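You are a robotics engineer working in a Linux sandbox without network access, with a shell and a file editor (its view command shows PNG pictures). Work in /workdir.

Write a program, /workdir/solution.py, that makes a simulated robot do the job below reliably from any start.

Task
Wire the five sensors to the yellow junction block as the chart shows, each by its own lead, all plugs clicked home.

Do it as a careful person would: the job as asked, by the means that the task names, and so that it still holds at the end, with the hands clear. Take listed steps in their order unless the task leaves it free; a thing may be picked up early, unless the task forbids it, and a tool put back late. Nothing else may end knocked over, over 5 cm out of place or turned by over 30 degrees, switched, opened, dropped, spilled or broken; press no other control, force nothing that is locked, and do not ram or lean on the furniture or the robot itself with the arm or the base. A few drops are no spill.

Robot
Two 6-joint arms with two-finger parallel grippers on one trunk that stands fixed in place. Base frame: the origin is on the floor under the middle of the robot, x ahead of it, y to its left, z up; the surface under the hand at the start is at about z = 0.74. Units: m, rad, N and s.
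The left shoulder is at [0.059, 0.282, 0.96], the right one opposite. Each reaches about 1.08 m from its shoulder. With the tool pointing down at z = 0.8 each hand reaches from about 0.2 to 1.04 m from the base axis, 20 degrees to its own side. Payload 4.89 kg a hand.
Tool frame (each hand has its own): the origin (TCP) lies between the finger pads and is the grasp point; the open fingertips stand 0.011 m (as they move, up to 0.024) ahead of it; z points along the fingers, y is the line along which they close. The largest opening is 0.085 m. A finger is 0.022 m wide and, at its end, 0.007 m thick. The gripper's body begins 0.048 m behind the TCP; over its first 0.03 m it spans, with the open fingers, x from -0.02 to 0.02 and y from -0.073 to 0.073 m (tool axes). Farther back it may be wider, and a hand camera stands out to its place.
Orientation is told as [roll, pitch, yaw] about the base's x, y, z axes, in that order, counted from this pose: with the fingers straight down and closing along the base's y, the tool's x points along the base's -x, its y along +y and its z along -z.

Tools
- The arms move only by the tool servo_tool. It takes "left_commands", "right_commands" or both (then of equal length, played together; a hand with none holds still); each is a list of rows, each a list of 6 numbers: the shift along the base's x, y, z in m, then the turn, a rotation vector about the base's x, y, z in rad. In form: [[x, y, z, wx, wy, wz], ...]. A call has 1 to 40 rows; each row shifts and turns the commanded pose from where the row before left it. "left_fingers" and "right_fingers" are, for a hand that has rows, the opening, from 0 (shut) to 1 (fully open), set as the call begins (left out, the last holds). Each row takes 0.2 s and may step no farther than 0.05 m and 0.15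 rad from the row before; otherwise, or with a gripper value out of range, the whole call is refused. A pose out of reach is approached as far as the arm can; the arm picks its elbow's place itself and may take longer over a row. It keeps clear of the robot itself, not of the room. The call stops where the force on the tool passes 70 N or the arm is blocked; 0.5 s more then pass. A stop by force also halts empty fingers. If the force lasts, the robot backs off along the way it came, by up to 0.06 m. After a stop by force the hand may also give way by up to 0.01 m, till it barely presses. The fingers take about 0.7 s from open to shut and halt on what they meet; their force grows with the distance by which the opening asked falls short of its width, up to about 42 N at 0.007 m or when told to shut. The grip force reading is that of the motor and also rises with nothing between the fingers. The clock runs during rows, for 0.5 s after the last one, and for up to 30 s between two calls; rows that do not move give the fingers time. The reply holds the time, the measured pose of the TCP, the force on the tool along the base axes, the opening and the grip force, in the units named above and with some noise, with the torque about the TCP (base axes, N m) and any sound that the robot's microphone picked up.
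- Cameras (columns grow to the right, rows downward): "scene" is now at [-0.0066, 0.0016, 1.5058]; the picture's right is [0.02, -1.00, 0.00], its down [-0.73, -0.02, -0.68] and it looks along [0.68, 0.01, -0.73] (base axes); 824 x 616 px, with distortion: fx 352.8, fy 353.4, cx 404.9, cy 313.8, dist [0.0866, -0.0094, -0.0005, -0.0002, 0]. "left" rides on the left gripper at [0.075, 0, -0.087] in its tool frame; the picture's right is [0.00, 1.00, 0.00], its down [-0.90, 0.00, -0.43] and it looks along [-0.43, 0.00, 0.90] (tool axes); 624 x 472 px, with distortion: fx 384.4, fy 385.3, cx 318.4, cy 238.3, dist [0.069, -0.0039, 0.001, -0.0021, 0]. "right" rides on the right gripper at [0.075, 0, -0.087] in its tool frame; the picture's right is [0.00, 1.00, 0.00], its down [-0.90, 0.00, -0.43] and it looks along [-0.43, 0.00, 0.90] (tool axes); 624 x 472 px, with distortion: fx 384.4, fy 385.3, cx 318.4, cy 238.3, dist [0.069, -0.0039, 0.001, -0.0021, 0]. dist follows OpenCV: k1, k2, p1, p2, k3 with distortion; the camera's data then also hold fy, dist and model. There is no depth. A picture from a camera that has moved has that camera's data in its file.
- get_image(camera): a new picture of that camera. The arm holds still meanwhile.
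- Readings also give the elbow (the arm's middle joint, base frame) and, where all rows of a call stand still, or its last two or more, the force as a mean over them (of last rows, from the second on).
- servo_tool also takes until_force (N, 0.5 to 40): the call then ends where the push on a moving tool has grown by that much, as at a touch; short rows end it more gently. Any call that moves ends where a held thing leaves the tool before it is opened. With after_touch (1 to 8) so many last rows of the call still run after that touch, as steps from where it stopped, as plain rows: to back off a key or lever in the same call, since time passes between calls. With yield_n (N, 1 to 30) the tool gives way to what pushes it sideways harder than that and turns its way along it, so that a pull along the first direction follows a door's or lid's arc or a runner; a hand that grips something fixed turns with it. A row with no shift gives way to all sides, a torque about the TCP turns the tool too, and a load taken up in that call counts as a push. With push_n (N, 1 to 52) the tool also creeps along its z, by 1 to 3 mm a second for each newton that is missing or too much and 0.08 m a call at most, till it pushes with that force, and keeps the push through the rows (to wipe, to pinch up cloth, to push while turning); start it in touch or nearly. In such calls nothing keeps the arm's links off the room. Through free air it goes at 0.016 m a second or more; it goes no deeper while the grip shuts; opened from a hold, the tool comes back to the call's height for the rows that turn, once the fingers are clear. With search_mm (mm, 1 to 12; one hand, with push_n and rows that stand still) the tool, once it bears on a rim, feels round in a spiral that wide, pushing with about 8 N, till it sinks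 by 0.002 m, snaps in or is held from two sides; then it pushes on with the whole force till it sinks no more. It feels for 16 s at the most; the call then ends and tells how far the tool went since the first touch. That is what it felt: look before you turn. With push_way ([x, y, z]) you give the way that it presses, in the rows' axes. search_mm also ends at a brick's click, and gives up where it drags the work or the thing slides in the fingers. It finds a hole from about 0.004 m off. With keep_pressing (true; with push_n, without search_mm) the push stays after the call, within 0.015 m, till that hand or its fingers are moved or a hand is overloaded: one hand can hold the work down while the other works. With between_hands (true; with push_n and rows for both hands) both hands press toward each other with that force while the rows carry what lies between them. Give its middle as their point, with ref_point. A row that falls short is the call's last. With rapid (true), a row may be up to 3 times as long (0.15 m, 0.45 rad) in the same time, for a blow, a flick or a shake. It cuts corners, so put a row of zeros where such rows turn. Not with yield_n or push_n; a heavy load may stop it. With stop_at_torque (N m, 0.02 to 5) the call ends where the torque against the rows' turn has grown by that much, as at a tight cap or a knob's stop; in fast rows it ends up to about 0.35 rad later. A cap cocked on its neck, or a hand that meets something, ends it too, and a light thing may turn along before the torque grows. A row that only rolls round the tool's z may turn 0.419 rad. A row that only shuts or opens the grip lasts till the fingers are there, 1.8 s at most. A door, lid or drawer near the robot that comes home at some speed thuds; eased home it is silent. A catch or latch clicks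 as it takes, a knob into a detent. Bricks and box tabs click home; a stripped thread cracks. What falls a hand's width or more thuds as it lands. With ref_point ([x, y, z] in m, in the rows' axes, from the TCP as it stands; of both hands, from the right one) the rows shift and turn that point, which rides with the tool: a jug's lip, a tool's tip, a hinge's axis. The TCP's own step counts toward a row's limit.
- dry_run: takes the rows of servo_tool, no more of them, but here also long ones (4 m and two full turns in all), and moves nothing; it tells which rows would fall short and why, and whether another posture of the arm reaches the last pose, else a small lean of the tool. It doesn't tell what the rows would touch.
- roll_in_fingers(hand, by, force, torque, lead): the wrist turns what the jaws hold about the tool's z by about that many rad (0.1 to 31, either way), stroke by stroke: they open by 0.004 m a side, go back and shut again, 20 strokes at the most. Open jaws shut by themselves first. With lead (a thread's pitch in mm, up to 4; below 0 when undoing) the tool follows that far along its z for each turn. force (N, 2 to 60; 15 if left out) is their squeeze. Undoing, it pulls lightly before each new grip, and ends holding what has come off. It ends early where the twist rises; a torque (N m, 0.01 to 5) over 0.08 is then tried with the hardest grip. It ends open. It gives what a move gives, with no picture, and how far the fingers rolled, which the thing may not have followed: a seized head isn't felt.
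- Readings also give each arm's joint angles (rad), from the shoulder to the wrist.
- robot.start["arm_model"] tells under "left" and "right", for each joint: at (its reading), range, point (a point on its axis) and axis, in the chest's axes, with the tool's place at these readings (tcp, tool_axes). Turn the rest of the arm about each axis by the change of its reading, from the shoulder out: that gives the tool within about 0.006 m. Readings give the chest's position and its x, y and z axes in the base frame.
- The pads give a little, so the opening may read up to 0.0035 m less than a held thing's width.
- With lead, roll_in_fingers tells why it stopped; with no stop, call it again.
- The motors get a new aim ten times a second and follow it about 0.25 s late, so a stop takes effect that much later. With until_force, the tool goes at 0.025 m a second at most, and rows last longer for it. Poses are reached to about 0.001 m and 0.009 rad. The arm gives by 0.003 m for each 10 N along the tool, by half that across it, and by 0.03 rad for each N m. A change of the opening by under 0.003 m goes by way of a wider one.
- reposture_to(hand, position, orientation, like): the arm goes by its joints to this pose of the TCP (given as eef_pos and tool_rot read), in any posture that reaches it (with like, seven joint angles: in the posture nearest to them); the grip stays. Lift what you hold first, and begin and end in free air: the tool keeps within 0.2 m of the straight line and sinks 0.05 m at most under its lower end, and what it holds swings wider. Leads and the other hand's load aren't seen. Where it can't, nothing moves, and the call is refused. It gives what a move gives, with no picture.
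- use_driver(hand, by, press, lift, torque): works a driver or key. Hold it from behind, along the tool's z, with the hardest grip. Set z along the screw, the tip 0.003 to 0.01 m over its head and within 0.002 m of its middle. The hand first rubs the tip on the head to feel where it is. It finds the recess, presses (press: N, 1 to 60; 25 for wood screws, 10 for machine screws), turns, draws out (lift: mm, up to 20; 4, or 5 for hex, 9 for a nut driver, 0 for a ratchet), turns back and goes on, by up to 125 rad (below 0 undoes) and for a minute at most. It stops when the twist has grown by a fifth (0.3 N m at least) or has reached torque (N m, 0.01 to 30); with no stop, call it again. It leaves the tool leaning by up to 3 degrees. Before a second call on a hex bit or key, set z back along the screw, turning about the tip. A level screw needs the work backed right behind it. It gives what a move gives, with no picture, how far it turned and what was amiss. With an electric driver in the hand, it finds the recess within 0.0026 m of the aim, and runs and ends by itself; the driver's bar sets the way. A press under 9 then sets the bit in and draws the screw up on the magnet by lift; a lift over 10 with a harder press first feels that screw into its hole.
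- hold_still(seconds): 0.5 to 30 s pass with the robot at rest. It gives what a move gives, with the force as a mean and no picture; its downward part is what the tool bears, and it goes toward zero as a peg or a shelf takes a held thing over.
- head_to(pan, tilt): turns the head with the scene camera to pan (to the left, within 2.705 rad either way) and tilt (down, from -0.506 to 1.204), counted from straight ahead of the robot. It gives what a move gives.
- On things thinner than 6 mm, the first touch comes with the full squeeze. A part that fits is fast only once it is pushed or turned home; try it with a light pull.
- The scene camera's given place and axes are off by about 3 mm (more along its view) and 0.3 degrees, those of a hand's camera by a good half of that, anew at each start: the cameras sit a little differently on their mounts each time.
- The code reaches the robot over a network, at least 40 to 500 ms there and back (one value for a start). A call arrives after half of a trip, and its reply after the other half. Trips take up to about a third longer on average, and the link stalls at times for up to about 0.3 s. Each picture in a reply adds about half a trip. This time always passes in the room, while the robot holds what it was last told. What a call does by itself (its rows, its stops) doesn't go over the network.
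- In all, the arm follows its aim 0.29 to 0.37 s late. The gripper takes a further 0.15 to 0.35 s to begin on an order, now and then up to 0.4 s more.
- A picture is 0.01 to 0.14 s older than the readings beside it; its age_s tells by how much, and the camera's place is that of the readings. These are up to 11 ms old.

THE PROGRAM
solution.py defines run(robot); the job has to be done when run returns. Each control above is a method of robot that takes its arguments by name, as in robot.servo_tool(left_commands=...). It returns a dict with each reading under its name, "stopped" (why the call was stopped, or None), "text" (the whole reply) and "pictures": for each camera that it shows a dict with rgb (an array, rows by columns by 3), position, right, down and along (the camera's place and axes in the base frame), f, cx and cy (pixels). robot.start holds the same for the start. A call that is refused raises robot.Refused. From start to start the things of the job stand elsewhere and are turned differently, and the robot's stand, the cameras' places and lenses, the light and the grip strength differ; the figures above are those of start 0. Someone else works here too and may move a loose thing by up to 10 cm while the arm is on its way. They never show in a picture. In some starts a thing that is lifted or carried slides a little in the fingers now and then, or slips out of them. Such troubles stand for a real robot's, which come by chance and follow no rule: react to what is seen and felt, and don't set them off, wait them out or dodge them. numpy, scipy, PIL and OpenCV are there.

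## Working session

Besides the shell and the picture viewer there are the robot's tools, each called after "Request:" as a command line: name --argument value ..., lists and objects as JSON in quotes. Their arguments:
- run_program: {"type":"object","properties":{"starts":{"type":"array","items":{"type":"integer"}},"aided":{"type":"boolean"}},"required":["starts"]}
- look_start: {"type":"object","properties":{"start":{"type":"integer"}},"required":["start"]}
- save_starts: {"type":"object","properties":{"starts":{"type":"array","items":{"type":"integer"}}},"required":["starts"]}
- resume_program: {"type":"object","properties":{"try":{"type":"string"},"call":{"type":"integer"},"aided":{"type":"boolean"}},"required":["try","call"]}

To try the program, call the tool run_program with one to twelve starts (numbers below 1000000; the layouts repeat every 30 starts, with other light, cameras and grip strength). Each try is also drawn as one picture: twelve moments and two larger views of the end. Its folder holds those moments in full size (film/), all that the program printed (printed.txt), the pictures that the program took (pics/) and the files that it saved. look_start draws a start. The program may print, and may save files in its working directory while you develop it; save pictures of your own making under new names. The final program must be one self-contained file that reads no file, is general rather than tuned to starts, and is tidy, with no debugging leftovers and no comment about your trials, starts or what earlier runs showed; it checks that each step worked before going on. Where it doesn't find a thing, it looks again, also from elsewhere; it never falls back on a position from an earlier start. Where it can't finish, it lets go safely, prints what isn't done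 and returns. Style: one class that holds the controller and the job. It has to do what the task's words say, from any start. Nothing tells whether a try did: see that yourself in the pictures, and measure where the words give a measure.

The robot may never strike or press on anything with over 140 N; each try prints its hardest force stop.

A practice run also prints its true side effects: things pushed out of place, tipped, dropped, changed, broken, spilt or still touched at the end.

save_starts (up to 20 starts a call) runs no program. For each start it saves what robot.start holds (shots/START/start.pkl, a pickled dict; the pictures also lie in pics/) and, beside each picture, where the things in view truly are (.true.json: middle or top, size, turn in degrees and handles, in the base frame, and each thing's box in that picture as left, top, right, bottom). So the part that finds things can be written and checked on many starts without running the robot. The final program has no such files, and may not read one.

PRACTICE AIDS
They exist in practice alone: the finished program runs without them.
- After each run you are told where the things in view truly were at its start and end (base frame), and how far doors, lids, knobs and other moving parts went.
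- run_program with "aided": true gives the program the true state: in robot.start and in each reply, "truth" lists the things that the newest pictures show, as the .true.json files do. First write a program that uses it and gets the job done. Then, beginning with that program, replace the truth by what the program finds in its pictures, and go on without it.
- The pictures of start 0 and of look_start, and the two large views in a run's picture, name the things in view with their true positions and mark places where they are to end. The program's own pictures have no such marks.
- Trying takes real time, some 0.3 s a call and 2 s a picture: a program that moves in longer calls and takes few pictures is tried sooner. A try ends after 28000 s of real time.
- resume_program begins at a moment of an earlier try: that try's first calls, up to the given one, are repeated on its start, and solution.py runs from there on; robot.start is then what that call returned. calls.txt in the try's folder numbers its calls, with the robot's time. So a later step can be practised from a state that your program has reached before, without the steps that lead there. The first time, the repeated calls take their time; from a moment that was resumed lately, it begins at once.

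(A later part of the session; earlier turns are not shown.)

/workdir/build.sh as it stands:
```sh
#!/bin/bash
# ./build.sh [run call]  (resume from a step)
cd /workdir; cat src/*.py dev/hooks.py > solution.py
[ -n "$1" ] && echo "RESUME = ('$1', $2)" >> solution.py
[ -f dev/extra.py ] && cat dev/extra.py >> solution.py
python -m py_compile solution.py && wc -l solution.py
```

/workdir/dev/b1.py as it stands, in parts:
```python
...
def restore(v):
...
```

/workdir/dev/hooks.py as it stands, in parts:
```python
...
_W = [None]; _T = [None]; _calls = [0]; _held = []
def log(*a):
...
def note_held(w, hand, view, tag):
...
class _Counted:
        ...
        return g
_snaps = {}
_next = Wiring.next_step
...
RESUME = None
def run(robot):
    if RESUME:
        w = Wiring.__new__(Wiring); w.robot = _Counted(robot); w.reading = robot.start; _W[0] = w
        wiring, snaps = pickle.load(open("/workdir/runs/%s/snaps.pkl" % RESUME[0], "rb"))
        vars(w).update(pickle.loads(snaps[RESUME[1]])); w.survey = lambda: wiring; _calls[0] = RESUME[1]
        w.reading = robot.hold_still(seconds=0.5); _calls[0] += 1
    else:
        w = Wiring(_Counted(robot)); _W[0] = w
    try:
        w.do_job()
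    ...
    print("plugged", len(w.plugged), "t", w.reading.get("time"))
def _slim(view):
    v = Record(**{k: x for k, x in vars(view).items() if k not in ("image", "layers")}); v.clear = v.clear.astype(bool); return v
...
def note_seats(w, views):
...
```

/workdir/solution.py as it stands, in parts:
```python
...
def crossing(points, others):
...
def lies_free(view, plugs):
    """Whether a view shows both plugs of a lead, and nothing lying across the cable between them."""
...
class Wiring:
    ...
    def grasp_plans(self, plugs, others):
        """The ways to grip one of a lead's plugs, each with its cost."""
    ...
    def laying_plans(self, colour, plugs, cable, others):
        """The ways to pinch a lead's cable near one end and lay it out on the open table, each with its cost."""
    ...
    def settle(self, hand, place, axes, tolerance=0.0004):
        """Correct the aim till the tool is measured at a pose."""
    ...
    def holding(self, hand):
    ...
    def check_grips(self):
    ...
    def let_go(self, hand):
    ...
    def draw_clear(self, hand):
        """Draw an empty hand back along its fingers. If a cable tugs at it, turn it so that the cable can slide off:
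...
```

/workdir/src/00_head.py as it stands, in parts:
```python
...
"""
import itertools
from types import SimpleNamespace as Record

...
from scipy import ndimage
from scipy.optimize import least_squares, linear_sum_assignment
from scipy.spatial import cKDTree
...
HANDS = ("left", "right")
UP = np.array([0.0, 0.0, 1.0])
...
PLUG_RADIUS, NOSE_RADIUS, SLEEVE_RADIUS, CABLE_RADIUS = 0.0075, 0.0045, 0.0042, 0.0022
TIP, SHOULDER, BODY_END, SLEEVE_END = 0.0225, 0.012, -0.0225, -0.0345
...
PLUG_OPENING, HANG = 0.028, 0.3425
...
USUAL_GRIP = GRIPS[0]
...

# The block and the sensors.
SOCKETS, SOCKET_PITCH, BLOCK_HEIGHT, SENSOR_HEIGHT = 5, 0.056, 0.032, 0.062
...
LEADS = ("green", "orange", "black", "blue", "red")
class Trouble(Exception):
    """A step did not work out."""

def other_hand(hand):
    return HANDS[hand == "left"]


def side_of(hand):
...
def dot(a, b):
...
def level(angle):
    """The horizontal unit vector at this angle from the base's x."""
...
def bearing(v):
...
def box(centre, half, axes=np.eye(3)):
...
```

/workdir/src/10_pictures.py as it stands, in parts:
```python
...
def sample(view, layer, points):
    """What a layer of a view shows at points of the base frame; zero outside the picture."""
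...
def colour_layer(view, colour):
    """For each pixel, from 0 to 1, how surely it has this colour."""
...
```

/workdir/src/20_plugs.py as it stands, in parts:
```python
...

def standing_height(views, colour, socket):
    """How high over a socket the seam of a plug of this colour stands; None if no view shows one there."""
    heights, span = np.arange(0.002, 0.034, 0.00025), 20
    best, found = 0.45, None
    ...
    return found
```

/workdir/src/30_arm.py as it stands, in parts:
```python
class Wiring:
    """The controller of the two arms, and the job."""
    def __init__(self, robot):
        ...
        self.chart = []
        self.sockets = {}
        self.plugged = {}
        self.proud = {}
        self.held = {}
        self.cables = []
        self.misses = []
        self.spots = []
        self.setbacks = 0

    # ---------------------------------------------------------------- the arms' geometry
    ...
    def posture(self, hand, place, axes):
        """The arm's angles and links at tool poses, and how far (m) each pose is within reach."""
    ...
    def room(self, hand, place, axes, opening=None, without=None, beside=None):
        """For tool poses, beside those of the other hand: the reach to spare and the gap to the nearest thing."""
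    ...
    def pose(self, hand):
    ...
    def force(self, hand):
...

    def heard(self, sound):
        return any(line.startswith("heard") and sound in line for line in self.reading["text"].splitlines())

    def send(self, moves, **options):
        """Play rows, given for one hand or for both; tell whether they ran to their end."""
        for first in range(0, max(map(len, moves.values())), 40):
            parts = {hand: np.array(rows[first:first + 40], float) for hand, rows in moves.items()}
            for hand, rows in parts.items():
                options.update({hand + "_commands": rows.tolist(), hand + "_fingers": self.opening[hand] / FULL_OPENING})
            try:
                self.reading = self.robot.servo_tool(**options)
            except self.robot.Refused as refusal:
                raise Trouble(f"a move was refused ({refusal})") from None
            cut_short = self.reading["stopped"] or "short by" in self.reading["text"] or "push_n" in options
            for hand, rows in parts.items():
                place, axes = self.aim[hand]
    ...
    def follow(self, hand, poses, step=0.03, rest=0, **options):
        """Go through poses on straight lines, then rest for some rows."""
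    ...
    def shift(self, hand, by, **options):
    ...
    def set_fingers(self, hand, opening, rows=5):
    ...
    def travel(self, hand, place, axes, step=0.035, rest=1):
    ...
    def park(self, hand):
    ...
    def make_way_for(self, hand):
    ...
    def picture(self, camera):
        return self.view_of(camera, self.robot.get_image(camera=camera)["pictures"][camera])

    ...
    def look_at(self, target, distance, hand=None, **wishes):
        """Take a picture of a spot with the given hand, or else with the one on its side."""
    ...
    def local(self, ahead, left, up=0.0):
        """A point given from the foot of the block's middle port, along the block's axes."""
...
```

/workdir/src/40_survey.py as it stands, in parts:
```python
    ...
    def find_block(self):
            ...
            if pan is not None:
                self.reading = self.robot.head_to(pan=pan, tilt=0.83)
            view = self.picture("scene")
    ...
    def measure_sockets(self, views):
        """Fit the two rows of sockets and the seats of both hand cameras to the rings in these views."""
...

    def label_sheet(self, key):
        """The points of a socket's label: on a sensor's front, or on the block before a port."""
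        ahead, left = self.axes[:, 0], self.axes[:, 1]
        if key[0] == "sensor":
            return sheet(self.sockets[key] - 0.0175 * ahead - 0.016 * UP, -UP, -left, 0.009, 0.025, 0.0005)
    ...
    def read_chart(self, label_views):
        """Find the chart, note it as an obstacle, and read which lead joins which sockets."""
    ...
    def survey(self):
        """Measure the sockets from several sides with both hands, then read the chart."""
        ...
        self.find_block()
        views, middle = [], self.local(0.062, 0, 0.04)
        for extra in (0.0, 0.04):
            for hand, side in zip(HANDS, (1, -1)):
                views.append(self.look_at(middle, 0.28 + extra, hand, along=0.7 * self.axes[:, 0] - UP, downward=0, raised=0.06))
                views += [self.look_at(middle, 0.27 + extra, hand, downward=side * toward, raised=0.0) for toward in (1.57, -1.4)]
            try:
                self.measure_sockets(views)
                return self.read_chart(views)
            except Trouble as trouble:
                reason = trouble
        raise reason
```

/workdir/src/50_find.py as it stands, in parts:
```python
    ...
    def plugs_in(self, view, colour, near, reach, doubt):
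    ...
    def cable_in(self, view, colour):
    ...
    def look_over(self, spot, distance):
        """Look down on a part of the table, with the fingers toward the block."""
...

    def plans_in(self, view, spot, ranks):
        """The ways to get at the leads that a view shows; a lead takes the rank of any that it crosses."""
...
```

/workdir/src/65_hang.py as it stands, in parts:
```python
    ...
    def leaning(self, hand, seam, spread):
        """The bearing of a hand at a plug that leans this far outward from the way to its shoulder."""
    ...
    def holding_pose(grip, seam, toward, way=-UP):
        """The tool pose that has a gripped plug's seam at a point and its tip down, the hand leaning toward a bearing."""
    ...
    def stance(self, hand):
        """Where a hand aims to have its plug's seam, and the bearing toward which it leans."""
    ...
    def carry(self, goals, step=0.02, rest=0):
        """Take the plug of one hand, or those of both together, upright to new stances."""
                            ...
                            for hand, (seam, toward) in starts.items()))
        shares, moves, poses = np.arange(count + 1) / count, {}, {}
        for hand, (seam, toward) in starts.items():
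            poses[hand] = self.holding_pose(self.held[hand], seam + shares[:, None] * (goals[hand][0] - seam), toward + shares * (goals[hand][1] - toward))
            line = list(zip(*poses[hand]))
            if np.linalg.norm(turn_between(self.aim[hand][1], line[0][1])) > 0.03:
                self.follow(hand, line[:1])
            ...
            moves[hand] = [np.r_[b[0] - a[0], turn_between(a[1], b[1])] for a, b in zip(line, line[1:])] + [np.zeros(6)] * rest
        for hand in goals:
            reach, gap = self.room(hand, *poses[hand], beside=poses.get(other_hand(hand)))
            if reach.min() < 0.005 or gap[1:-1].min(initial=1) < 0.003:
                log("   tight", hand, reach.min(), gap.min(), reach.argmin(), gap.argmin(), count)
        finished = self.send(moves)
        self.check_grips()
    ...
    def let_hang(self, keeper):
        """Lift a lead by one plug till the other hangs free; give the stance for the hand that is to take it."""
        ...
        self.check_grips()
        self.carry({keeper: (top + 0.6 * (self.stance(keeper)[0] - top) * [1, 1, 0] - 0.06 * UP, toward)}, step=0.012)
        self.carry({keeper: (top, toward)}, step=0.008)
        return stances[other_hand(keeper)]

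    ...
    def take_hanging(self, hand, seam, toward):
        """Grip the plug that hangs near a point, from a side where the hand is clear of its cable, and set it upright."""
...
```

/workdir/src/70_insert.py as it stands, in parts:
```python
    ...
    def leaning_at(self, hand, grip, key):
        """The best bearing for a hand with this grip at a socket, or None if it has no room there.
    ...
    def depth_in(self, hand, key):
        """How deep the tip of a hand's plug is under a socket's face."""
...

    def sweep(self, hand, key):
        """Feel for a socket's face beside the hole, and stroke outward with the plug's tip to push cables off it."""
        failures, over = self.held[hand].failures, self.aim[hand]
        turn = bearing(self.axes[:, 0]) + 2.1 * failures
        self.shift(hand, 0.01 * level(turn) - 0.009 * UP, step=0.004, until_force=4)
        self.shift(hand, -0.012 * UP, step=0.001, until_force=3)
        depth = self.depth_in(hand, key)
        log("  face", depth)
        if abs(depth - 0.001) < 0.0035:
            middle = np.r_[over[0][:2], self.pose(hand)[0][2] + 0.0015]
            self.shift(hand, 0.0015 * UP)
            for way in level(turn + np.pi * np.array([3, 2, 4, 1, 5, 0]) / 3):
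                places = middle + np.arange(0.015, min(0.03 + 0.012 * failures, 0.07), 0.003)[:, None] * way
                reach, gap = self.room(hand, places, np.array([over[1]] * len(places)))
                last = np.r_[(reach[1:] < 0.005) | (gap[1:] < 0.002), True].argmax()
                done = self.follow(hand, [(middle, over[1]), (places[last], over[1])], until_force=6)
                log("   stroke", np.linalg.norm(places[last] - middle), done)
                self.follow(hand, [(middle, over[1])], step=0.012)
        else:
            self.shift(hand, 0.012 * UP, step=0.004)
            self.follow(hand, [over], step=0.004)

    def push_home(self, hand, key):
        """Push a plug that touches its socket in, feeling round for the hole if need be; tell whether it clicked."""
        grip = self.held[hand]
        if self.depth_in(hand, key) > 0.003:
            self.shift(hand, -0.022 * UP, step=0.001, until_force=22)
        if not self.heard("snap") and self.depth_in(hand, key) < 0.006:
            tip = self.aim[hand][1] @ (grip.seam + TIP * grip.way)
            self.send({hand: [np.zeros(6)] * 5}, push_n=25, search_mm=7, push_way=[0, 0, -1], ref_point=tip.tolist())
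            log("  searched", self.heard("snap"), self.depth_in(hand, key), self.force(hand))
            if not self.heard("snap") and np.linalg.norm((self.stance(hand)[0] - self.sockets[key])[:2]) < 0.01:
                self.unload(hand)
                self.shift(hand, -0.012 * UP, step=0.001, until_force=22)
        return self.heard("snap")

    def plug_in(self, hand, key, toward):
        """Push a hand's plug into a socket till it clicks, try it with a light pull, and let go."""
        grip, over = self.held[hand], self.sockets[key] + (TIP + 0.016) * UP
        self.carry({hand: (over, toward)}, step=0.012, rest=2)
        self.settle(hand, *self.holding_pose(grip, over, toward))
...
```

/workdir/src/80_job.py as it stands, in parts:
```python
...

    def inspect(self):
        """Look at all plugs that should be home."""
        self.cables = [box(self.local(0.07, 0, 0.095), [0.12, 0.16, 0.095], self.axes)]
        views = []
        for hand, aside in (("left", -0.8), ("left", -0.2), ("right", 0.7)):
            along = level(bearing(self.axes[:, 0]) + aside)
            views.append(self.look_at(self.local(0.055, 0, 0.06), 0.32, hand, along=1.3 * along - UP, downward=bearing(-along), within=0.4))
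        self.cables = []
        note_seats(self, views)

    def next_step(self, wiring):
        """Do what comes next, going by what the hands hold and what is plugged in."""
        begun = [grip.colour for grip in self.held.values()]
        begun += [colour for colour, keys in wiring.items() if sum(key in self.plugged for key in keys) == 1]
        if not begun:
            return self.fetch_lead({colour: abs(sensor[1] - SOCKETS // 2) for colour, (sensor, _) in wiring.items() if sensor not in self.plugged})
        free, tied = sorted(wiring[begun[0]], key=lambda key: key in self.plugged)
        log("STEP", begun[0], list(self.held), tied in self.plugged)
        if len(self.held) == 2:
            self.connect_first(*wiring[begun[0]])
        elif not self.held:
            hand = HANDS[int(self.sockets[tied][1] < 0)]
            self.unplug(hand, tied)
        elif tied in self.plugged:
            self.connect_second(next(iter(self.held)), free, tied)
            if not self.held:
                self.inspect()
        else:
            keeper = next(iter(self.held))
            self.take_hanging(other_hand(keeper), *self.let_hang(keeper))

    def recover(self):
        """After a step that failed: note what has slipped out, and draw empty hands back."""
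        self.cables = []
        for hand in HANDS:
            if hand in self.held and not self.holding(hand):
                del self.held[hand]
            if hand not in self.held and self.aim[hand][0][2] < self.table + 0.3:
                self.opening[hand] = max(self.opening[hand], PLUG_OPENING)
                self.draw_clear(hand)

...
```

View /workdir/v/a.png

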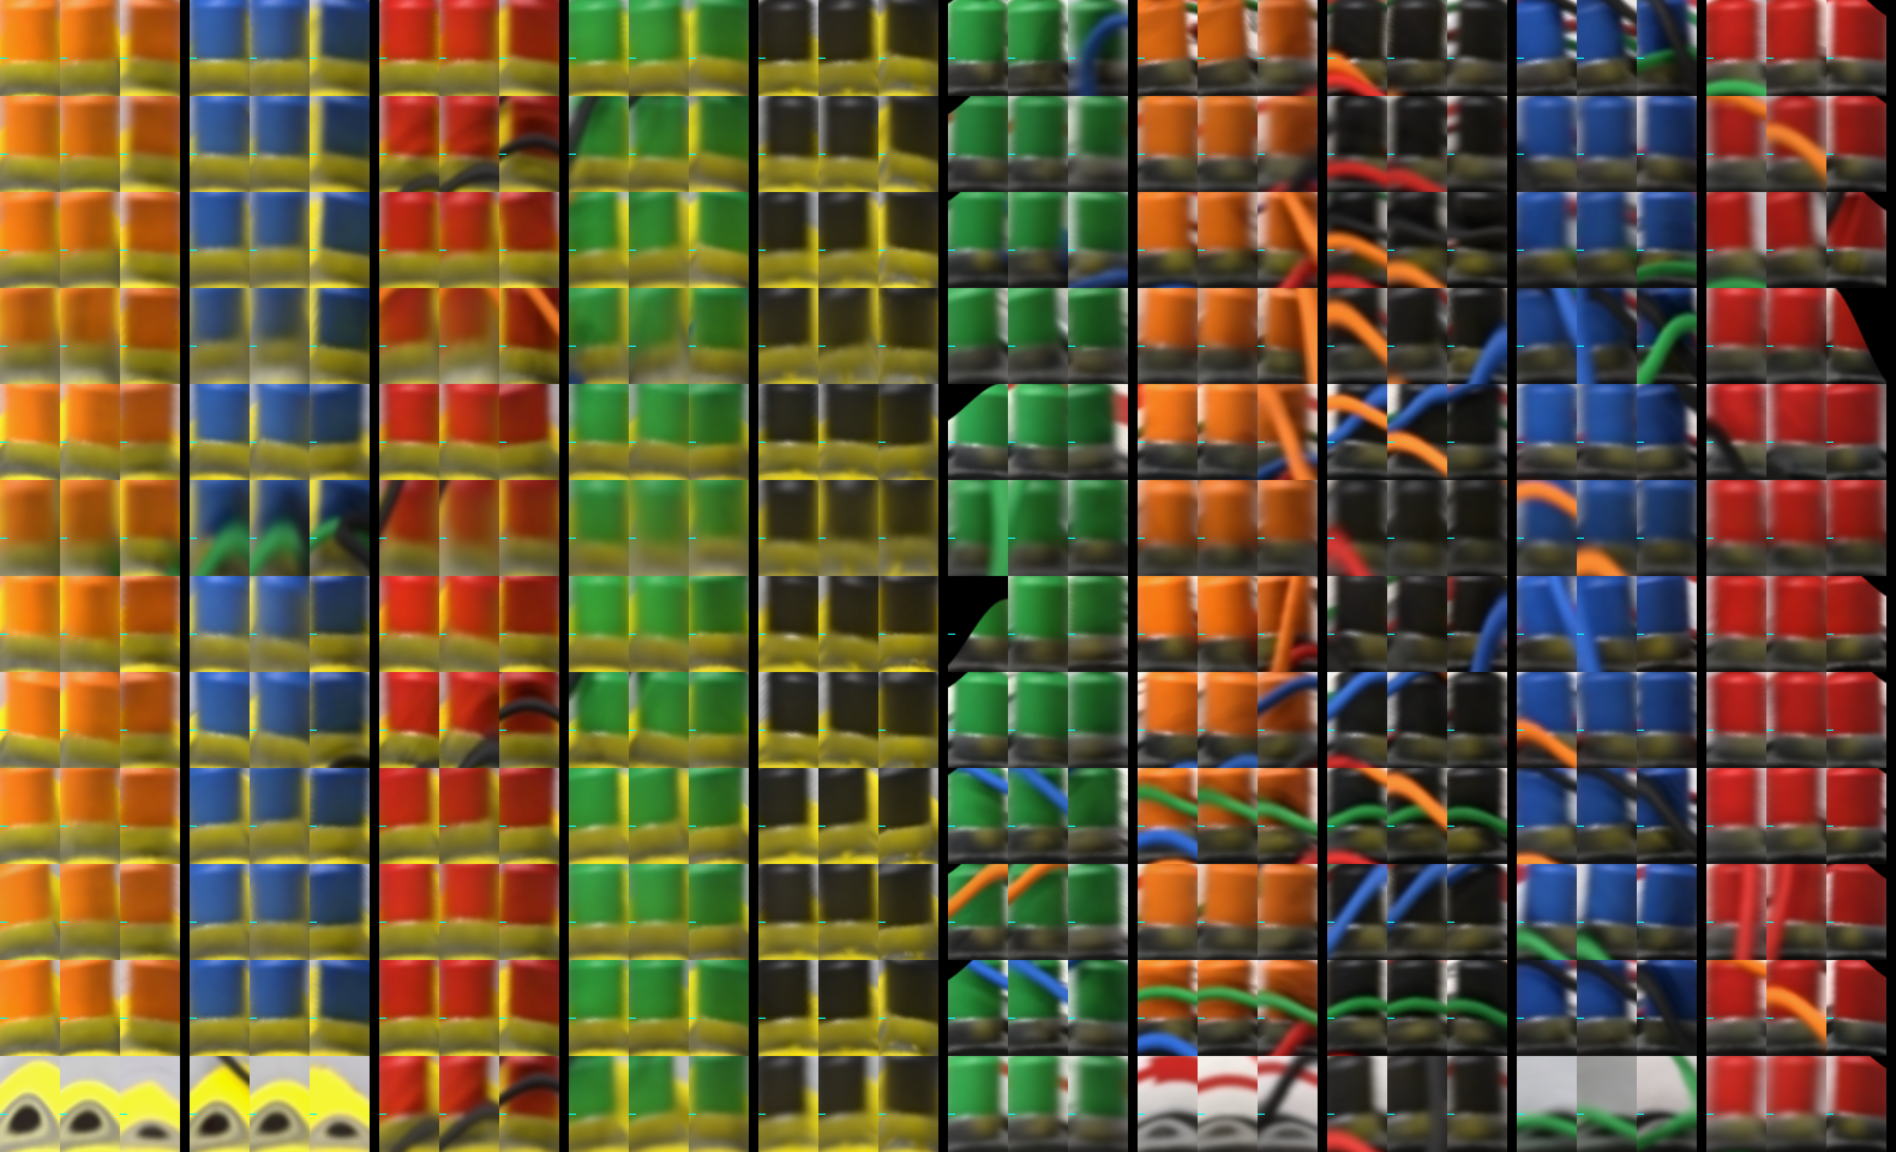

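```bash
cd /workdir; python - <<'EOF'
p='src/20_plugs.py'; s=open(p).read()
i=s.index('\n\ndef standing_height')
s=s[:i].rstrip('\n')+'''


def colour_over(views, colour, socket, low, high):
    """The most that any view shows of a colour where a plug in a socket would be, between two heights."""
    faces = [socket + PLUG_RADIUS * level(bearing(view.place - socket) + np.linspace(-0.6, 0.6, 7)) for view in views]
    heights = np.linspace(low, high, 8)[:, None, None] * UP
    return max(sample(view, colour_layer(view, colour), face + heights).mean() for view, face in zip(views, faces))
'''
open(p,'w').write(s)
EOF
cd dev; cat > s2.py <<'EOF'
exec(open('/workdir/dev/b1.py').read().split("if __name__")[0])
import collections
wiring={("sensor",a):c for c,a,b in (("green",0,3),("orange",1,0),("black",2,4),("blue",3,1),("red",4,2))}
wiring.update({("port",b):c for c,a,b in (("green",0,3),("orange",1,0),("black",2,4),("blue",3,1),("red",4,2))})
D=collections.defaultdict(list); E=collections.defaultdict(list); F=collections.defaultdict(list)
for run in sorted(glob.glob('/workdir/runs/'+sys.argv[1]+'_*')):
    try: S=pickle.load(open(run+'/seats.pkl','rb'))
    except Exception: continue
    for s in S:
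        V=[restore(v) for v in s['views']]
        for key,c in wiring.items():
            h=colour_over(V,c,s['sockets'][key],0.024,0.034)
            if key in s['plugged']: D[key,c].append(h); F[key,c].append(colour_over(V,c,s['sockets'][key],0.014,0.017))
            else: E[key,c].append(h)
for k in sorted(D): print(k,len(D[k]),np.sort(D[k]).round(2)[:4],'empty',np.sort(E[k]).round(2)[-4:],'low',np.sort(F[k]).round(2)[:4])
EOF
python s2.py 028
```

```text
(('port', 0), 'orange') 20 [1. 1. 1. 1.] empty [0. 0. 0. 0.] low [0.99 0.99 1.   1.  ]
(('port', 1), 'blue') 21 [0.91 1.   1.   1.  ] empty [0. 0. 0. 0.] low [0.29 0.35 0.72 0.82]
(('port', 2), 'red') 46 [0.62 0.69 0.77 0.79] empty [0. 0. 0. 0.] low [0.03 0.09 0.16 0.18]
(('port', 3), 'green') 46 [0.87 0.89 0.9  0.9 ] empty [0. 0. 0. 0.] low [0.42 0.43 0.56 0.59]
(('port', 4), 'black') 38 [0.83 0.84 0.89 0.9 ] empty [0. 0. 0. 0.] low [0.25 0.25 0.27 0.27]
(('sensor', 0), 'green') 46 [0.97 0.98 0.99 0.99] empty [0. 0. 0. 0.] low [0.98 0.98 0.99 1.  ]
(('sensor', 1), 'orange') 20 [0.45 0.99 1.   1.  ] empty [0. 0. 0. 0.] low [0.99 1.   1.   1.  ]
(('sensor', 2), 'black') 38 [0.89 0.9  0.97 0.97] empty [0.15 0.16 0.16 0.18] low [0.18 0.28 1.   1.  ]
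(('sensor', 3), 'blue') 21 [0.89 0.9  0.92 0.94] empty [0. 0. 0. 0.] low [0.99 1.   1.   1.  ]
(('sensor', 4), 'red') 46 [0.98 0.99 1.   1.  ] empty [0.   0.   0.   0.11] low [1. 1. 1. 1.]
```

```bash
cd /workdir; grep -n -B8 -A6 "joint 4 at its end" runs/028_start23/log.txt | sed -E 's/ +/ /g' | cut -c1-260 | head -30; echo; grep -n -B6 -A3 "no clear way" runs/028_start45/log.txt | sed -E 's/ +/ /g' | cut -c1-200 | head -12; echo; grep -n -B6 -A5 "out of reach" runs/028_start25/log.txt | sed -E 's/ +/ /g' | cut -c1-200 | head -30; echo; grep -n -B5 -A3 "not seen clearly" runs/028_start27/log.txt | sed -E 's/ +/ /g' | cut -c1-200 | head -30
```

```text
153- 995.3 c346 hang off [ 12. -26. -0.] err [-0.9 0.7 0.8] tilt 2.1 2 doubt 0.0141
154- 995.3 c346 take 0.9 0.0725 0.0069 0.4817 35.0
155-1008.5 c350 grip left 0.0147 34.7 {colour=blue seam=[ 0.0035 -0. 0.0259] way=[0.5755 0. 0.8178] sound=True failures=0}
156-1008.5 c351 held grip [-0.2 0.3 1.1] tilt 2.0 2 width 0.0147
157-1010.8 c352 STEP blue ['right', 'left'] False
158-1010.8 c352 leaning right ('sensor', 3) -135.0 -0.0423 -0.0147
159-1010.8 c352 leaning left ('port', 1) 33.0 0.01 0.0977
160-1014.5 c353 meeting [0.04, -0.24, 0.15, 0.3, -0.3, 0.042] 0.0368 2.4963
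161:1023.6 c357 ! ['right hand out of reach, approached as far as the arm can: row 1 (row 1: joint 4 at its end (1 is at the shoulder); short by 0.006 m and 0.0 rad)']
162-1024.9 c357 TROUBLE no clear way for the right hand
163:1024.9 c358 ! ['right hand out of reach, approached as far as the arm can: row 1 (row 1: joint 4 at its end (1 is at the shoulder); short by 0.008 m and 0.0 rad)']
164-1026.9 c358 back None 0.0069 False [ 0.1 -0.2 -1.2] [0.0, -0.03, 0.01]
165-1026.9 c358 STEP blue ['left'] False
166-1030.8 c359 meeting [0.04, 0.24, 0.15, 1.2, 0.6, 0.085] 0.0548 1.8503
167-1066.5 c369 hang off [ -7. -29. 4.] err [0.6 0.2 0.8] tilt 34.9 36 doubt 0.0211
168-1066.5 c369 take 0.1 0.096 0.0102 0.65 46.0
169-1078.8 c373 grip right 0.015 34.9 {colour=blue seam=[ 0.005 -0. 0.0241] way=[0.7202 0. 0.6938] sound=True failures=0}

171-1003.1 c371 STEP blue ['right', 'left'] False
172-1003.1 c371 leaning right ('sensor', 3) 3.0 0.0066 0.0934
173-1003.1 c371 leaning left ('port', 1) 2.0 0.0116 0.1275
174-1006.1 c372 meeting [0.04, 0.24, 0.11, -0.3, 0.6, 0.062] 0.0892 0.8237
175-1035.9 c382 hang off [18. -3. 33.] err [-0.6 -0.1 0.2] tilt 50.0 49 doubt 0.0138
176-1035.9 c382 take -0.8 0.0063 0.0127 3.024 57.0
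177:1035.9 c382 TROUBLE no clear way for the right hand
178-1044.1 c383 back None 0.12 True [-0.2 -0.7 -0.5] [0.01, 0.0, 0.0]
179-1044.1 c383 STEP blue ['left'] False
180-1047.8 c384 meeting [0.0, 0.24, 0.11, 0.6, 0.6, 0.089] 0.0594 0.4686
--
249-1355.2 c518 STEP blue ['left', 'right'] False

192-1112.0 c430 TROUBLE the blue plug did not click home
193-1112.0 c430 STEP blue ['right', 'left'] False
194-1112.0 c430 leaning right ('sensor', 3) 0.0 0.0048 0.0314
195-1112.0 c430 leaning left ('port', 1) 33.0 0.0098 0.1442
196-1114.8 c431 meeting [0.0, 0.24, 0.11, -0.3, 0.3, 0.052] 0.0622 1.1403
197-1143.2 c441 hang off [21. 8. 14.] err [0.3 1.6 0.9] tilt 41.5 42 doubt 0.0267
198:1143.2 c441 TROUBLE the hanging blue plug is out of reach
199-1150.2 c442 back None 0.12 True [-0.2 0.3 -0.1] [0.01, 0.0, -0.01]
200-1150.2 c442 STEP blue ['left'] False
201-1154.3 c443 meeting [0.0, 0.24, 0.11, 0.6, 0.0, 0.057] 0.0752 0.8356
202-1182.7 c453 hang off [ 19. -11. 13.] err [0.8 1.1 1.6] tilt 42.4 42 doubt 0.0194
203:1182.7 c453 TROUBLE the hanging blue plug is out of reach
204-1189.7 c454 back None 0.12 True [-0.6 -0.1 0.1] [-0.03, -0.01, -0.01]
205-1189.7 c454 STEP blue ['left'] False
206-1193.7 c455 meeting [0.0, 0.24, 0.11, 1.2, 0.0, 0.057] 0.0752 0.7656
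207-1221.5 c465 hang off [ 10. -19. 13.] err [0.8 0.5 1.7] tilt 41.9 42 doubt 0.0193
208-1221.5 c465 take 0.0 0.0301 0.0179 1.2 57.0
--
211-1234.3 c471 STEP blue ['left', 'right'] False
212-1234.3 c471 leaning right ('sensor', 3) -135.0 -0.0074 0.0104
213-1234.3 c471 leaning left ('port', 1) 33.0 0.0098 0.1442
214-1237.3 c472 meeting [0.0, 0.24, 0.11, 0.6, 0.0, 0.057] 0.0752 1.0308
215-1263.3 c482 hang off [ 3. -14. 17.] err [-9.9 -3.3 5.6] tilt 53.1 41 doubt 0.5958
216-1268.1 c484 hang off [ 15. -10. 11.] err [0.5 0.5 0.9] tilt 40.5 41 doubt 0.0244
217:1268.1 c484 TROUBLE the hanging blue plug is out of reach
218-1275.3 c485 back None 0.12 True [-0.6 0. 0.1] [0.05, -0.02, 0.0]
219-1275.3 c485 STEP blue ['left'] False
220-1279.4 c486 meeting [0.0, 0.24, 0.11, 1.2, 0.0, 0.057] 0.0752 0.7656
221-1307.4 c496 hang off [ 7. -16. 11.] err [0.6 1.4 0.7] tilt 40.3 41 doubt 0.0225
222-1307.4 c496 take 0.0 0.0474 0.0192 1.2 57.0

138- 895.2 c327 hang None [0.7053 0.1398 0.8499] [([0.745, 0.028, 0.884], 31)]
139- 898.6 c329 hang None [0.7053 0.1398 0.8499] [([0.745, 0.028, 0.884], 31)]
140- 902.0 c331 hang None [0.7053 0.1398 0.8499] [([0.745, 0.028, 0.884], 31)]
141- 907.2 c333 hang None [0.7053 0.1398 0.8499] [([0.745, 0.028, 0.884], 31)]
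142- 910.6 c335 hang None [0.7053 0.1398 0.8499] [([0.745, 0.028, 0.884], 31)]
143: 910.6 c335 TROUBLE the hanging orange plug is not seen clearly
144- 916.7 c336 back None 0.12 True [ 0. -0.4 -0.2] [-0.01, -0.03, -0.03]
145- 916.7 c336 STEP orange ['left'] False
146- 920.0 c337 meeting [0.04, 0.28, 0.11, -0.3, 0.6, 0.089] 0.0594 0.3999
--
149- 958.1 c351 hang None [0.7052 0.1798 0.8499] [([0.769, 0.02, 0.888], 14)]
150- 961.5 c353 hang None [0.7052 0.1798 0.8499] [([0.769, 0.02, 0.888], 14)]
151- 965.0 c355 hang None [0.7052 0.1798 0.8499] [([0.766, 0.019, 0.889], 22)]
152- 970.3 c357 hang None [0.7052 0.1798 0.8499] [([0.769, 0.02, 0.888], 14)]
153- 973.8 c359 hang None [0.7052 0.1798 0.8499] [([0.769, 0.02, 0.888], 14)]
154: 973.8 c359 TROUBLE the hanging orange plug is not seen clearly
155- 979.8 c360 back None 0.12 True [-0.1 -0.6 0.4] [0.02, -0.01, -0.01]
156- 979.8 c360 STEP orange ['left'] False
157- 983.2 c361 meeting [0.0, 0.28, 0.11, 0.6, 0.6, 0.087] 0.0594 0.4704
```

```bash
cd /workdir; cp -r src old/src_H3; grep -h "tight" runs/02[678]_*/log.txt | head -5; python - <<'EOF'
def sub(p, a, b, n=1):
    s=open(p).read()
    assert s.count(a)>=1, (p,a)
    assert n!=1 or s.count(a)==1, (p,a,s.count(a))
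    open(p,'w').write(s.replace(a,b))

sub('src/00_head.py','import itertools\n','import contextlib\nimport itertools\n')
sub('src/00_head.py','''def other_hand(hand):''','''def sounded(reply, sound):
    return any(line.startswith("heard") and sound in line for line in reply["text"].splitlines())


def other_hand(hand):''')

p='src/30_arm.py'
sub(p,'''        self.sockets = {}
        self.plugged = {}
        self.proud = {}
        self.held = {}
        self.cables = []
        self.misses = []
        self.spots = []
        self.setbacks = 0
''','''        self.cables = []
        self.sockets = {}
        self.wiring = {}
        self.spots = list(SEARCH_SPOTS)
        self.misses = []
        self.held = {}
        self.plugged = {}
        self.pops = 0
        self.doubted = []
        self.inspected = False
        self.setbacks = 0
''')
sub(p,'''    def heard(self, sound):
        return any(line.startswith("heard") and sound in line for line in self.reading["text"].splitlines())
''','''    def heard(self, sound):
        return sounded(self.reading, sound)

    def call(self, control, **arguments):
        """Use one of the robot's controls, and count the plugs that are heard to pop out."""
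        try:
            reply = control(**arguments)
        except self.robot.Refused as refusal:
            raise Trouble(f"a call was refused ({refusal})") from None
        self.pops += sounded(reply, "pop")
        return reply
''')
sub(p,'''            try:
                self.reading = self.robot.servo_tool(**options)
            except self.robot.Refused as refusal:
                raise Trouble(f"a move was refused ({refusal})") from None
''','''            self.reading = self.call(self.robot.servo_tool, **options)
''')
sub(p,'self.robot.get_image(camera=camera)','self.call(self.robot.get_image, camera=camera)')
sub('src/00_head.py','''# The block and the sensors.''','''# Where to look for loose leads: ahead of and left of the block's middle port, and from how far.
SEARCH_SPOTS = [(ahead, side * left, distance) for ahead, left, distance in
                ((0.03, 0.31, 0.52), (-0.05, 0.1, 0.42), (0.18, 0.36, 0.42), (-0.05, 0.42, 0.42), (0.05, 0.58, 0.42)) for side in (1, -1)]

# The block and the sensors.''')

p='src/40_survey.py'
sub(p,'self.robot.head_to(pan=pan, tilt=0.83)','self.call(self.robot.head_to, pan=pan, tilt=0.83)')
sub(p,'''        views, middle = [], self.local(0.062, 0, 0.04)
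        for extra in (0.0, 0.04):
            for hand, side in zip(HANDS, (1, -1)):
                views.append(self.look_at(middle, 0.28 + extra, hand, along=0.7 * self.axes[:, 0] - UP, downward=0, raised=0.06))
                views += [self.look_at(middle, 0.27 + extra, hand, downward=side * toward, raised=0.0) for toward in (1.57, -1.4)]
            try:
                self.measure_sockets(views)
                return self.read_chart(views)
            except Trouble as trouble:
                reason = trouble
        raise reason
''','''        views, middle, farther = [], self.local(0.062, 0, 0.04), 0.02 * (self.setbacks % 4)
        for hand, side in zip(HANDS, (1, -1)):
            views.append(self.look_at(middle, 0.28 + farther, hand, along=0.7 * self.axes[:, 0] - UP, downward=0, raised=0.06))
            views += [self.look_at(middle, 0.27 + farther, hand, downward=side * toward, raised=0.0) for toward in (1.57, -1.4)]
        self.measure_sockets(views)
        self.wiring = self.read_chart(views)
''')
sub(p,'axes)]\n\n\n    def label_sheet','axes)]\n\n    def label_sheet')

p='src/50_find.py'
s=open(p).read(); i=s.index('    def plans_in')
open(p,'w').write(s[:i]+'''    def rank_of(self, colour, crossed=()):
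        """How late a lead should come.

        Inner sensors come first, while there is room round them, and a lead takes the turn of any that it crosses.
        A wide lead's loop swings back over the sensor that faces its port, so it waits for that sensor's plug.
        """
        sensor, port = self.wiring[colour]
        turn = min(abs(self.wiring[lead][0][1] - SOCKETS // 2) for lead in (colour, *crossed))
        return turn + 0.6 * max(abs(sensor[1] - port[1]) - 1, 0) ** 2 * (("sensor", port[1]) not in self.plugged)

    def plans_in(self, view, spot, loose):
        """The ways to get at those of the loose leads that a view shows, each with its cost."""
        cables, plans = {colour: self.cable_in(view, colour) for colour in LEADS}, []
        for colour in loose:
            plugs = self.plugs_in(view, colour, spot, 0.26, doubt=0.16)[:2]
            others = np.concatenate([points for other, points in cables.items() if other != colour])
            crossed = [other for other in loose if crossing(cables[colour], cables[other])]
            delay = self.rank_of(colour, crossed) - min(map(self.rank_of, loose)) + 1.2 * (not lies_free(view, plugs))
            options = self.grasp_plans(plugs, others) + self.laying_plans(colour, plugs, cables[colour], others)
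            for plan in options:
                plan.due = delay <= 0
                plan.cost += 5 * delay
            plans += options
            log("  seen", colour, len(plugs), lies_free(view, plugs), len(cables[colour]), min([p.cost for p in options] + [99]), delay)
        return plans

    def fetch_lead(self, loose):
        """Look over the table, spot by spot, and lift a loose lead by a plug; or lay it out so that this can be done."""
        plans = []
        for count, (ahead, left, distance) in enumerate(self.spots):
            with contextlib.suppress(Trouble):
                plans += self.plans_in(self.look_over(self.local(ahead, left), distance), self.local(ahead, left), loose)
            best = min(plans, key=lambda plan: plan.cost, default=None)
            if best and (count or best.due):
                if count == 1:
                    self.spots[:2] = self.spots[1::-1]
                log("FETCH", best)
                return best.act(best)
        raise Trouble("no loose lead is to be seen within reach")
''')

p='src/65_hang.py'
sub(p,'''        for hand in goals:
            reach, gap = self.room(hand, *poses[hand], beside=poses.get(other_hand(hand)))
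            if reach.min() < 0.005 or gap[1:-1].min(initial=1) < 0.003:
                log("   tight", hand, reach.min(), gap.min(), reach.argmin(), gap.argmin(), count)
''','')
sub(p,'''        shares, moves, poses = np.arange(count + 1) / count, {}, {}
        for hand, (seam, toward) in starts.items():
            poses[hand] = self.holding_pose(self.held[hand], seam + shares[:, None] * (goals[hand][0] - seam), toward + shares * (goals[hand][1] - toward))
            line = list(zip(*poses[hand]))
''','''        moves = {}
        for hand, start in starts.items():
            stances = (np.linspace(first, last, count + 1) for first, last in zip(start, goals[hand]))
            line = list(zip(*self.holding_pose(self.held[hand], *stances)))
''')
sub(p,'''        self.carry({keeper: (top + 0.6 * (self.stance(keeper)[0] - top) * [1, 1, 0] - 0.06 * UP, toward)}, step=0.012)
        self.carry({keeper: (top, toward)}, step=0.008)
''','''        aside = (self.stance(keeper)[0] - top) * [1, 1, 0]
        course = [top + 0.6 * aside - 0.06 * UP]
        if self.setbacks or abs(dot(here - self.centre, self.axes[:, 1])) < 0.14:
            over_cables = [top + share * aside + 0.12 * UP for share in (1, 0)]
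            course = [seam for seam in over_cables if self.posture(keeper, *self.holding_pose(grip, seam, toward)).reach > 0.01] or course
        for seam in course:
            self.carry({keeper: (seam, toward)}, step=0.012)
        self.carry({keeper: (top, toward)}, step=0.008)
''')
s=open(p).read()
open(p,'w').write(s+'''
    def put_down(self):
        """Stand the held plugs on the table before the block, and let go of them."""
        seams = {hand: self.local(-0.1, 0.1 * side_of(hand), 0.22) for hand in self.held}
        self.carry({hand: (self.stance(hand)[0] + 0.05 * UP, self.stance(hand)[1]) for hand in seams})
        self.carry({hand: (seam, self.leaning(hand, seam, 0.7)) for hand, seam in seams.items()})
        for hand in seams:
            self.shift(hand, (TIP - 0.22) * UP, step=0.01, until_force=4)
            self.let_go(hand)
''')

p='src/70_insert.py'
s=open(p).read(); i=s.index('    def sweep')
open(p,'w').write(s[:i]+'''    def sweep(self, hand, key):
        """Feel for a socket's face beside the hole, and stroke outward with the plug's tip to push cables off it."""
        grip, over = self.held[hand], self.aim[hand]
        turn = bearing(self.axes[:, 0]) + 2.1 * grip.failures
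        self.shift(hand, 0.01 * level(turn) - 0.009 * UP, step=0.004, until_force=4)
        self.shift(hand, -0.012 * UP, step=0.001, until_force=3)
        depth = self.depth_in(hand, key)
        log("  face", depth)
        if abs(depth - 0.001) > 0.0035:
            self.shift(hand, 0.012 * UP, step=0.004)
            self.follow(hand, [over], step=0.004)
            if depth > 0:
                grip.sound = False
                raise Trouble(f"the {grip.colour} plug has shifted in the fingers")
            return
        middle = np.r_[over[0][:2], self.pose(hand)[0][2] + 0.0015]
        self.shift(hand, 0.0015 * UP)
        for way in level(turn + np.pi * np.array([3, 2, 4, 1, 5, 0]) / 3):
            places = middle + np.arange(0.015, min(0.03 + 0.012 * grip.failures, 0.07), 0.003)[:, None] * way
            reach, gap = self.room(hand, places, np.array([over[1]] * len(places)))
            last = np.r_[(reach[1:] < 0.005) | (gap[1:] < 0.002), True].argmax()
            self.follow(hand, [(middle, over[1]), (places[last], over[1])], until_force=6)
            log("   stroke", np.linalg.norm(places[last] - middle), not self.reading["stopped"])
            self.follow(hand, [(middle, over[1])], step=0.012)

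    def press(self, hand):
        """Push a plug down till it stops; tell whether it clicked."""
        self.shift(hand, -0.022 * UP, step=0.001, until_force=22)
        return self.heard("snap")

    def push_home(self, hand, key):
        """Push a plug that touches its socket in, feeling round for the hole if need be; tell whether it clicked."""
        grip, clicked = self.held[hand], self.heard("snap")
        if self.depth_in(hand, key) > 0.003:
            clicked |= self.press(hand)
        if not clicked and self.depth_in(hand, key) < 0.006:
            tip = self.aim[hand][1] @ (grip.seam + TIP * grip.way)
            self.send({hand: [np.zeros(6)] * 5}, push_n=25, search_mm=7, push_way=[0, 0, -1], ref_point=tip.tolist())
            log("  searched", self.heard("snap"), self.depth_in(hand, key), self.force(hand))
            clicked = self.heard("snap")
            if np.linalg.norm((self.stance(hand)[0] - self.sockets[key])[:2]) < 0.01:
                self.unload(hand)
                clicked |= self.press(hand)
        log("  push", clicked, round(self.depth_in(hand, key), 4), self.force(hand), (self.stance(hand)[0] - self.sockets[key])[:2].round(4))
        return clicked

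    def leave_seated(self, hand, key, clicked=True):
        """Let go of a plug that has clicked and holds against a light pull; draw any other one out again."""
        grip, pops = self.held[hand], self.pops
        self.unload(hand)
        if not clicked or self.shift(hand, 0.008 * UP, step=0.001, until_force=4) or self.heard("pop"):
            grip.failures += 1
            grip.sound = grip.failures < 5
            self.shift(hand, 0.03 * UP, step=0.003)
            self.pops = pops
            raise Trouble(f"the {grip.colour} plug did not click home")
        self.unload(hand)
        self.plugged[key] = grip.colour
        self.let_go(hand)

    def plug_in(self, hand, key, toward):
        """Bring a hand's plug over a socket, push it home and let go."""
        grip, over = self.held[hand], self.sockets[key] + (TIP + 0.016) * UP
        self.inspected = False
        self.carry({hand: (over, toward)}, step=0.012, rest=2)
        self.settle(hand, *self.holding_pose(grip, over, toward))
        note_held(self, hand, self.picture(hand), "over")
        if grip.failures:
            self.sweep(hand, key)
        if self.depth_in(hand, key) < -0.008:
            self.shift(hand, -0.012 * UP, step=0.004, until_force=6)
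        self.shift(hand, -0.015 * UP, step=0.001, until_force=6)
        log("  touch", round(self.depth_in(hand, key), 4), self.force(hand))
        self.check_grips()
        self.leave_seated(hand, key, self.push_home(hand, key))

    def grip_standing(self, hand, key):
        """Grip the plug that should stand in a socket; if the fingers find none there, note the socket as empty."""
        toward = self.leaning_at(hand, USUAL_GRIP, key)
        if toward is None:
            raise Trouble(f"the {hand} hand has no room at a {key[0]}")
        plug = Record(colour=self.plugged[key], seam=self.sockets[key] + SHOULDER * UP, way=-UP)
        place, axes = self.holding_pose(USUAL_GRIP, plug.seam, toward)
        if other_hand(hand) in self.held:
            self.carry({other_hand(hand): self.waiting_stance(other_hand(hand), key, toward)})
        else:
            self.make_way_for(hand)
        self.opening[hand] = PLUG_OPENING
        self.travel(hand, place - 0.12 * axes[:, 2], axes)
        self.follow(hand, [(place, axes)], step=0.006, rest=2, until_force=8)
        self.settle(hand, place, axes, 0.0008)
        self.set_fingers(hand, 0.0, rows=6)
        if self.reading[hand + "_width"] < 0.01:
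            del self.plugged[key]
            self.doubted = []
        self.grip(hand, plug)

    def unplug(self, hand, key):
        """Grip a plug that stands in a socket, and pull it out."""
        self.grip_standing(hand, key)
        (seam, toward), pops = self.stance(hand), self.pops
        self.shift(hand, 0.03 * UP, step=0.002, until_force=25)
        self.pops = pops
        if self.depth_in(hand, key) > 0 or not self.holding(hand):
            self.unload(hand)
            self.let_go(hand)
            self.doubted.append(key)
            raise Trouble(f"the {self.plugged[key]} plug does not come out")
        del self.plugged[key]
        self.carry({hand: (seam + 0.1 * UP, toward)})

    def try_seat(self, hand, key):
        """Push a plug that may have come loose home, and try it with a light pull. A click shows that it was the loose one."""
        self.grip_standing(hand, key)
        del self.plugged[key]
        if self.press(hand):
            self.doubted, self.inspected = [], False
        self.leave_seated(hand, key)
''')

p='src/80_job.py'
s=open(p).read(); i=s.index('    def inspect')
open(p,'w').write(s[:i]+'''    def inspect(self):
        """Look at the plugs that should be home. Doubt those that are not seen; after a pop doubt all, the likeliest last."""
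        self.cables = [box(self.local(0.07, 0, 0.095), [0.12, 0.16, 0.095], self.axes)]
        views = []
        for hand, aside in (("left", -0.8), ("left", -0.2), ("right", 0.7)):
            along = level(bearing(self.axes[:, 0]) + aside)
            with contextlib.suppress(Trouble):
                views.append(self.look_at(self.local(0.055, 0, 0.06), 0.32, hand, along=1.3 * along - UP, downward=bearing(-along), within=0.8))
        if not views:
            raise Trouble("the plugs are out of sight")
        self.cables = []
        note_seats(self, views)
        body, seam = ({key: colour_over(views, colour, self.sockets[key], *heights) for key, colour in self.plugged.items()}
                      for heights in ((0.024, 0.034), (0.014, 0.017)))
        self.doubted = sorted((key for key in self.plugged if self.pops or body[key] < 0.35), key=lambda key: -body[key] - seam[key])
        self.pops, self.inspected = 0, True
        log("INSPECT", self.doubted, min(body.values(), default=1))

    def unconnected(self):
        """The leads of which a plug is not yet in its socket."""
        return [colour for colour in LEADS if sum(plugged == colour for plugged in self.plugged.values()) < 2]

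    def finished(self):
        return self.inspected and not (self.unconnected() or self.doubted or self.pops)

    def continue_lead(self, colour):
        """Do the next thing for a lead that has been begun, going by what the hands hold and what is plugged in."""
        free, tied = sorted(self.wiring[colour], key=lambda key: key in self.plugged)
        log("STEP", colour, list(self.held), tied in self.plugged)
        if len(self.held) == 2:
            self.connect_first(*self.wiring[colour])
        elif not self.held:
            self.unplug(self.outer_hand(tied, free), tied)
        elif tied in self.plugged:
            self.connect_second(next(iter(self.held)), free, tied)
        else:
            keeper = next(iter(self.held))
            self.take_hanging(other_hand(keeper), *self.let_hang(keeper))

    def next_step(self):
        loose = self.unconnected()
        begun = [grip.colour for grip in self.held.values()] + [colour for colour in loose if colour in self.plugged.values()]
        self.doubted = [key for key in self.doubted if key in self.plugged]
        if not self.wiring:
            self.survey()
        elif begun:
            self.continue_lead(begun[0])
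        elif self.doubted:
            key = self.doubted.pop()
            self.try_seat(self.outer_hand(key, key), key)
        elif self.pops or not loose:
            self.inspect()
        else:
            self.fetch_lead(loose)

    def recover(self):
        """After a step that failed: note what has slipped out, and draw empty hands back."""
        self.cables = []
        for hand in HANDS:
            if hand in self.held and not self.holding(hand):
                del self.held[hand]
            if hand not in self.held and self.aim[hand][0][2] < self.table + 0.3:
                self.opening[hand] = max(self.opening[hand], PLUG_OPENING)
                self.draw_clear(hand)

    def withdraw(self):
        """Leave both hands empty and clear of everything."""
        with contextlib.suppress(Trouble):
            if self.setbacks:
                self.recover()
            if self.held:
                self.put_down()
        for hand in HANDS:
            with contextlib.suppress(Trouble):
                if hand in self.held:
                    self.let_go(hand)
                self.park(hand)

    def do_job(self):
        failures = 0
        while not self.finished() and failures < 40 and self.setbacks < 8:
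            try:
                if self.setbacks:
                    self.recover()
                self.next_step()
                self.setbacks = 0
            except (Trouble, ValueError, cv2.error) as trouble:
                log("TROUBLE", trouble, "" if isinstance(trouble, Trouble) else traceback.format_exc())
                print(f"Setback: {trouble}.")
                failures += 1
                self.setbacks += 1
        self.withdraw()
        if self.unconnected():
            print(f"Not done: these leads are not connected: {', '.join(self.unconnected())}.")
        elif not self.finished():
            print("Not done: the last check that all plugs are still home.")
        else:
            print("Done: all five leads are connected.")


def run(robot):
    Wiring(robot).do_job()
''')
sub('src/80_job.py','within=0.8))','within=0.4 + 0.2 * self.setbacks))')

p='dev/hooks.py'
s=open(p).read()
i=s.index('_snaps = {}'); j=s.index('def _slim')
s=s[:i]+'''def run(robot):
    w = Wiring(_Counted(robot)); _W[0] = w
    try:
        w.do_job()
    except Exception:
        log(traceback.format_exc()); print(traceback.format_exc()[-300:])
    pickle.dump({k: x for k, x in vars(w).items() if k not in ("robot", "reading", "survey")}, open("state.pkl", "wb"))
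    print("plugged", len(w.plugged), "t", w.reading.get("time"))
'''+s[j:]
open(p,'w').write(s)
EOF
./build.sh; python -m pyflakes solution.py 2>&1 | head; python -c "import solution"; grep -n "def outer_hand" -A5 src/80_job.py
```

```text
1679 solution.py
python3.13: No module named pyflakes
10:    def outer_hand(self, key, partner):
11-        """The hand on a socket's side of its row; for the middle one, that on the side with fewer cables."""
12-        taken = sum(k - SOCKETS // 2 for kind, k in self.plugged if kind == key[0])
13-        return HANDS[4 * (key[1] - SOCKETS // 2) - 0.5 * (partner[1] - SOCKETS // 2) - taken > 0]
14-
15-    def connect_first(self, sensor, port):
```

```bash
cd /workdir; sed -i 's/HANDS\[4 \* (key\[1\]/HANDS[5 * (key[1]/' src/80_job.py; ./build.sh; cat > dev/lint.py <<'EOF'
import ast,builtins,sys,re
src=open(sys.argv[1]).read(); tree=ast.parse(src)
top=set(dir(builtins))
for n in ast.walk(tree):
    if isinstance(n,(ast.FunctionDef,ast.ClassDef)): top.add(n.name)
    if isinstance(n,(ast.Import,ast.ImportFrom)): top|={(a.asname or a.name).split('.')[0] for a in n.names}
for n in tree.body:
    if isinstance(n,ast.Assign): top|={m.id for t in n.targets for m in ast.walk(t) if isinstance(m,ast.Name)}
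def check(f,outer):
    loc=set(outer)
    for m in ast.walk(f):
        if isinstance(m,ast.arg): loc.add(m.arg)
        if isinstance(m,ast.Name) and not isinstance(m.ctx,ast.Load): loc.add(m.id)
        if isinstance(m,ast.ExceptHandler) and m.name: loc.add(m.name)
    used={m.id for m in ast.walk(f) if isinstance(m,ast.Name) and isinstance(m.ctx,ast.Load)}
    for u in used-loc: print('undefined',u,'in',f.name)
    for u in loc-outer-used-{'self','_'}: print('unused',u,'in',f.name)
for n in tree.body:
    if isinstance(n,ast.FunctionDef): check(n,top)
    if isinstance(n,ast.ClassDef):
        for f in n.body:
            if isinstance(f,ast.FunctionDef): check(f,top)
W=[n for n in tree.body if isinstance(n,ast.ClassDef) and n.name=='Wiring'][0]
attrs={f.name for f in W.body if isinstance(f,ast.FunctionDef)}|{m.attr for m in ast.walk(W) if isinstance(m,ast.Attribute) and isinstance(m.ctx,ast.Store)}
for m in ast.walk(W):
    if isinstance(m,ast.Attribute) and isinstance(m.value,ast.Name) and m.value.id=='self' and m.attr not in attrs: print('no attr',m.attr)
for name in sorted((top-set(dir(builtins)))|attrs):
    if len(re.findall(r'\b'+name+r'\b',src))<2: print('never used',name)
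EOF
python dev/lint.py solution.py
```

```text
1679 solution.py
unused w in _truth
never used __getattr__
never used _time
never used linear_sum_assignment
```

```bash
cd /workdir; sed -i 's/from scipy.optimize import least_squares, linear_sum_assignment/from scipy.optimize import least_squares/' src/00_head.py; ./build.sh; python -c "import solution"
```

```text
1679 solution.py
```

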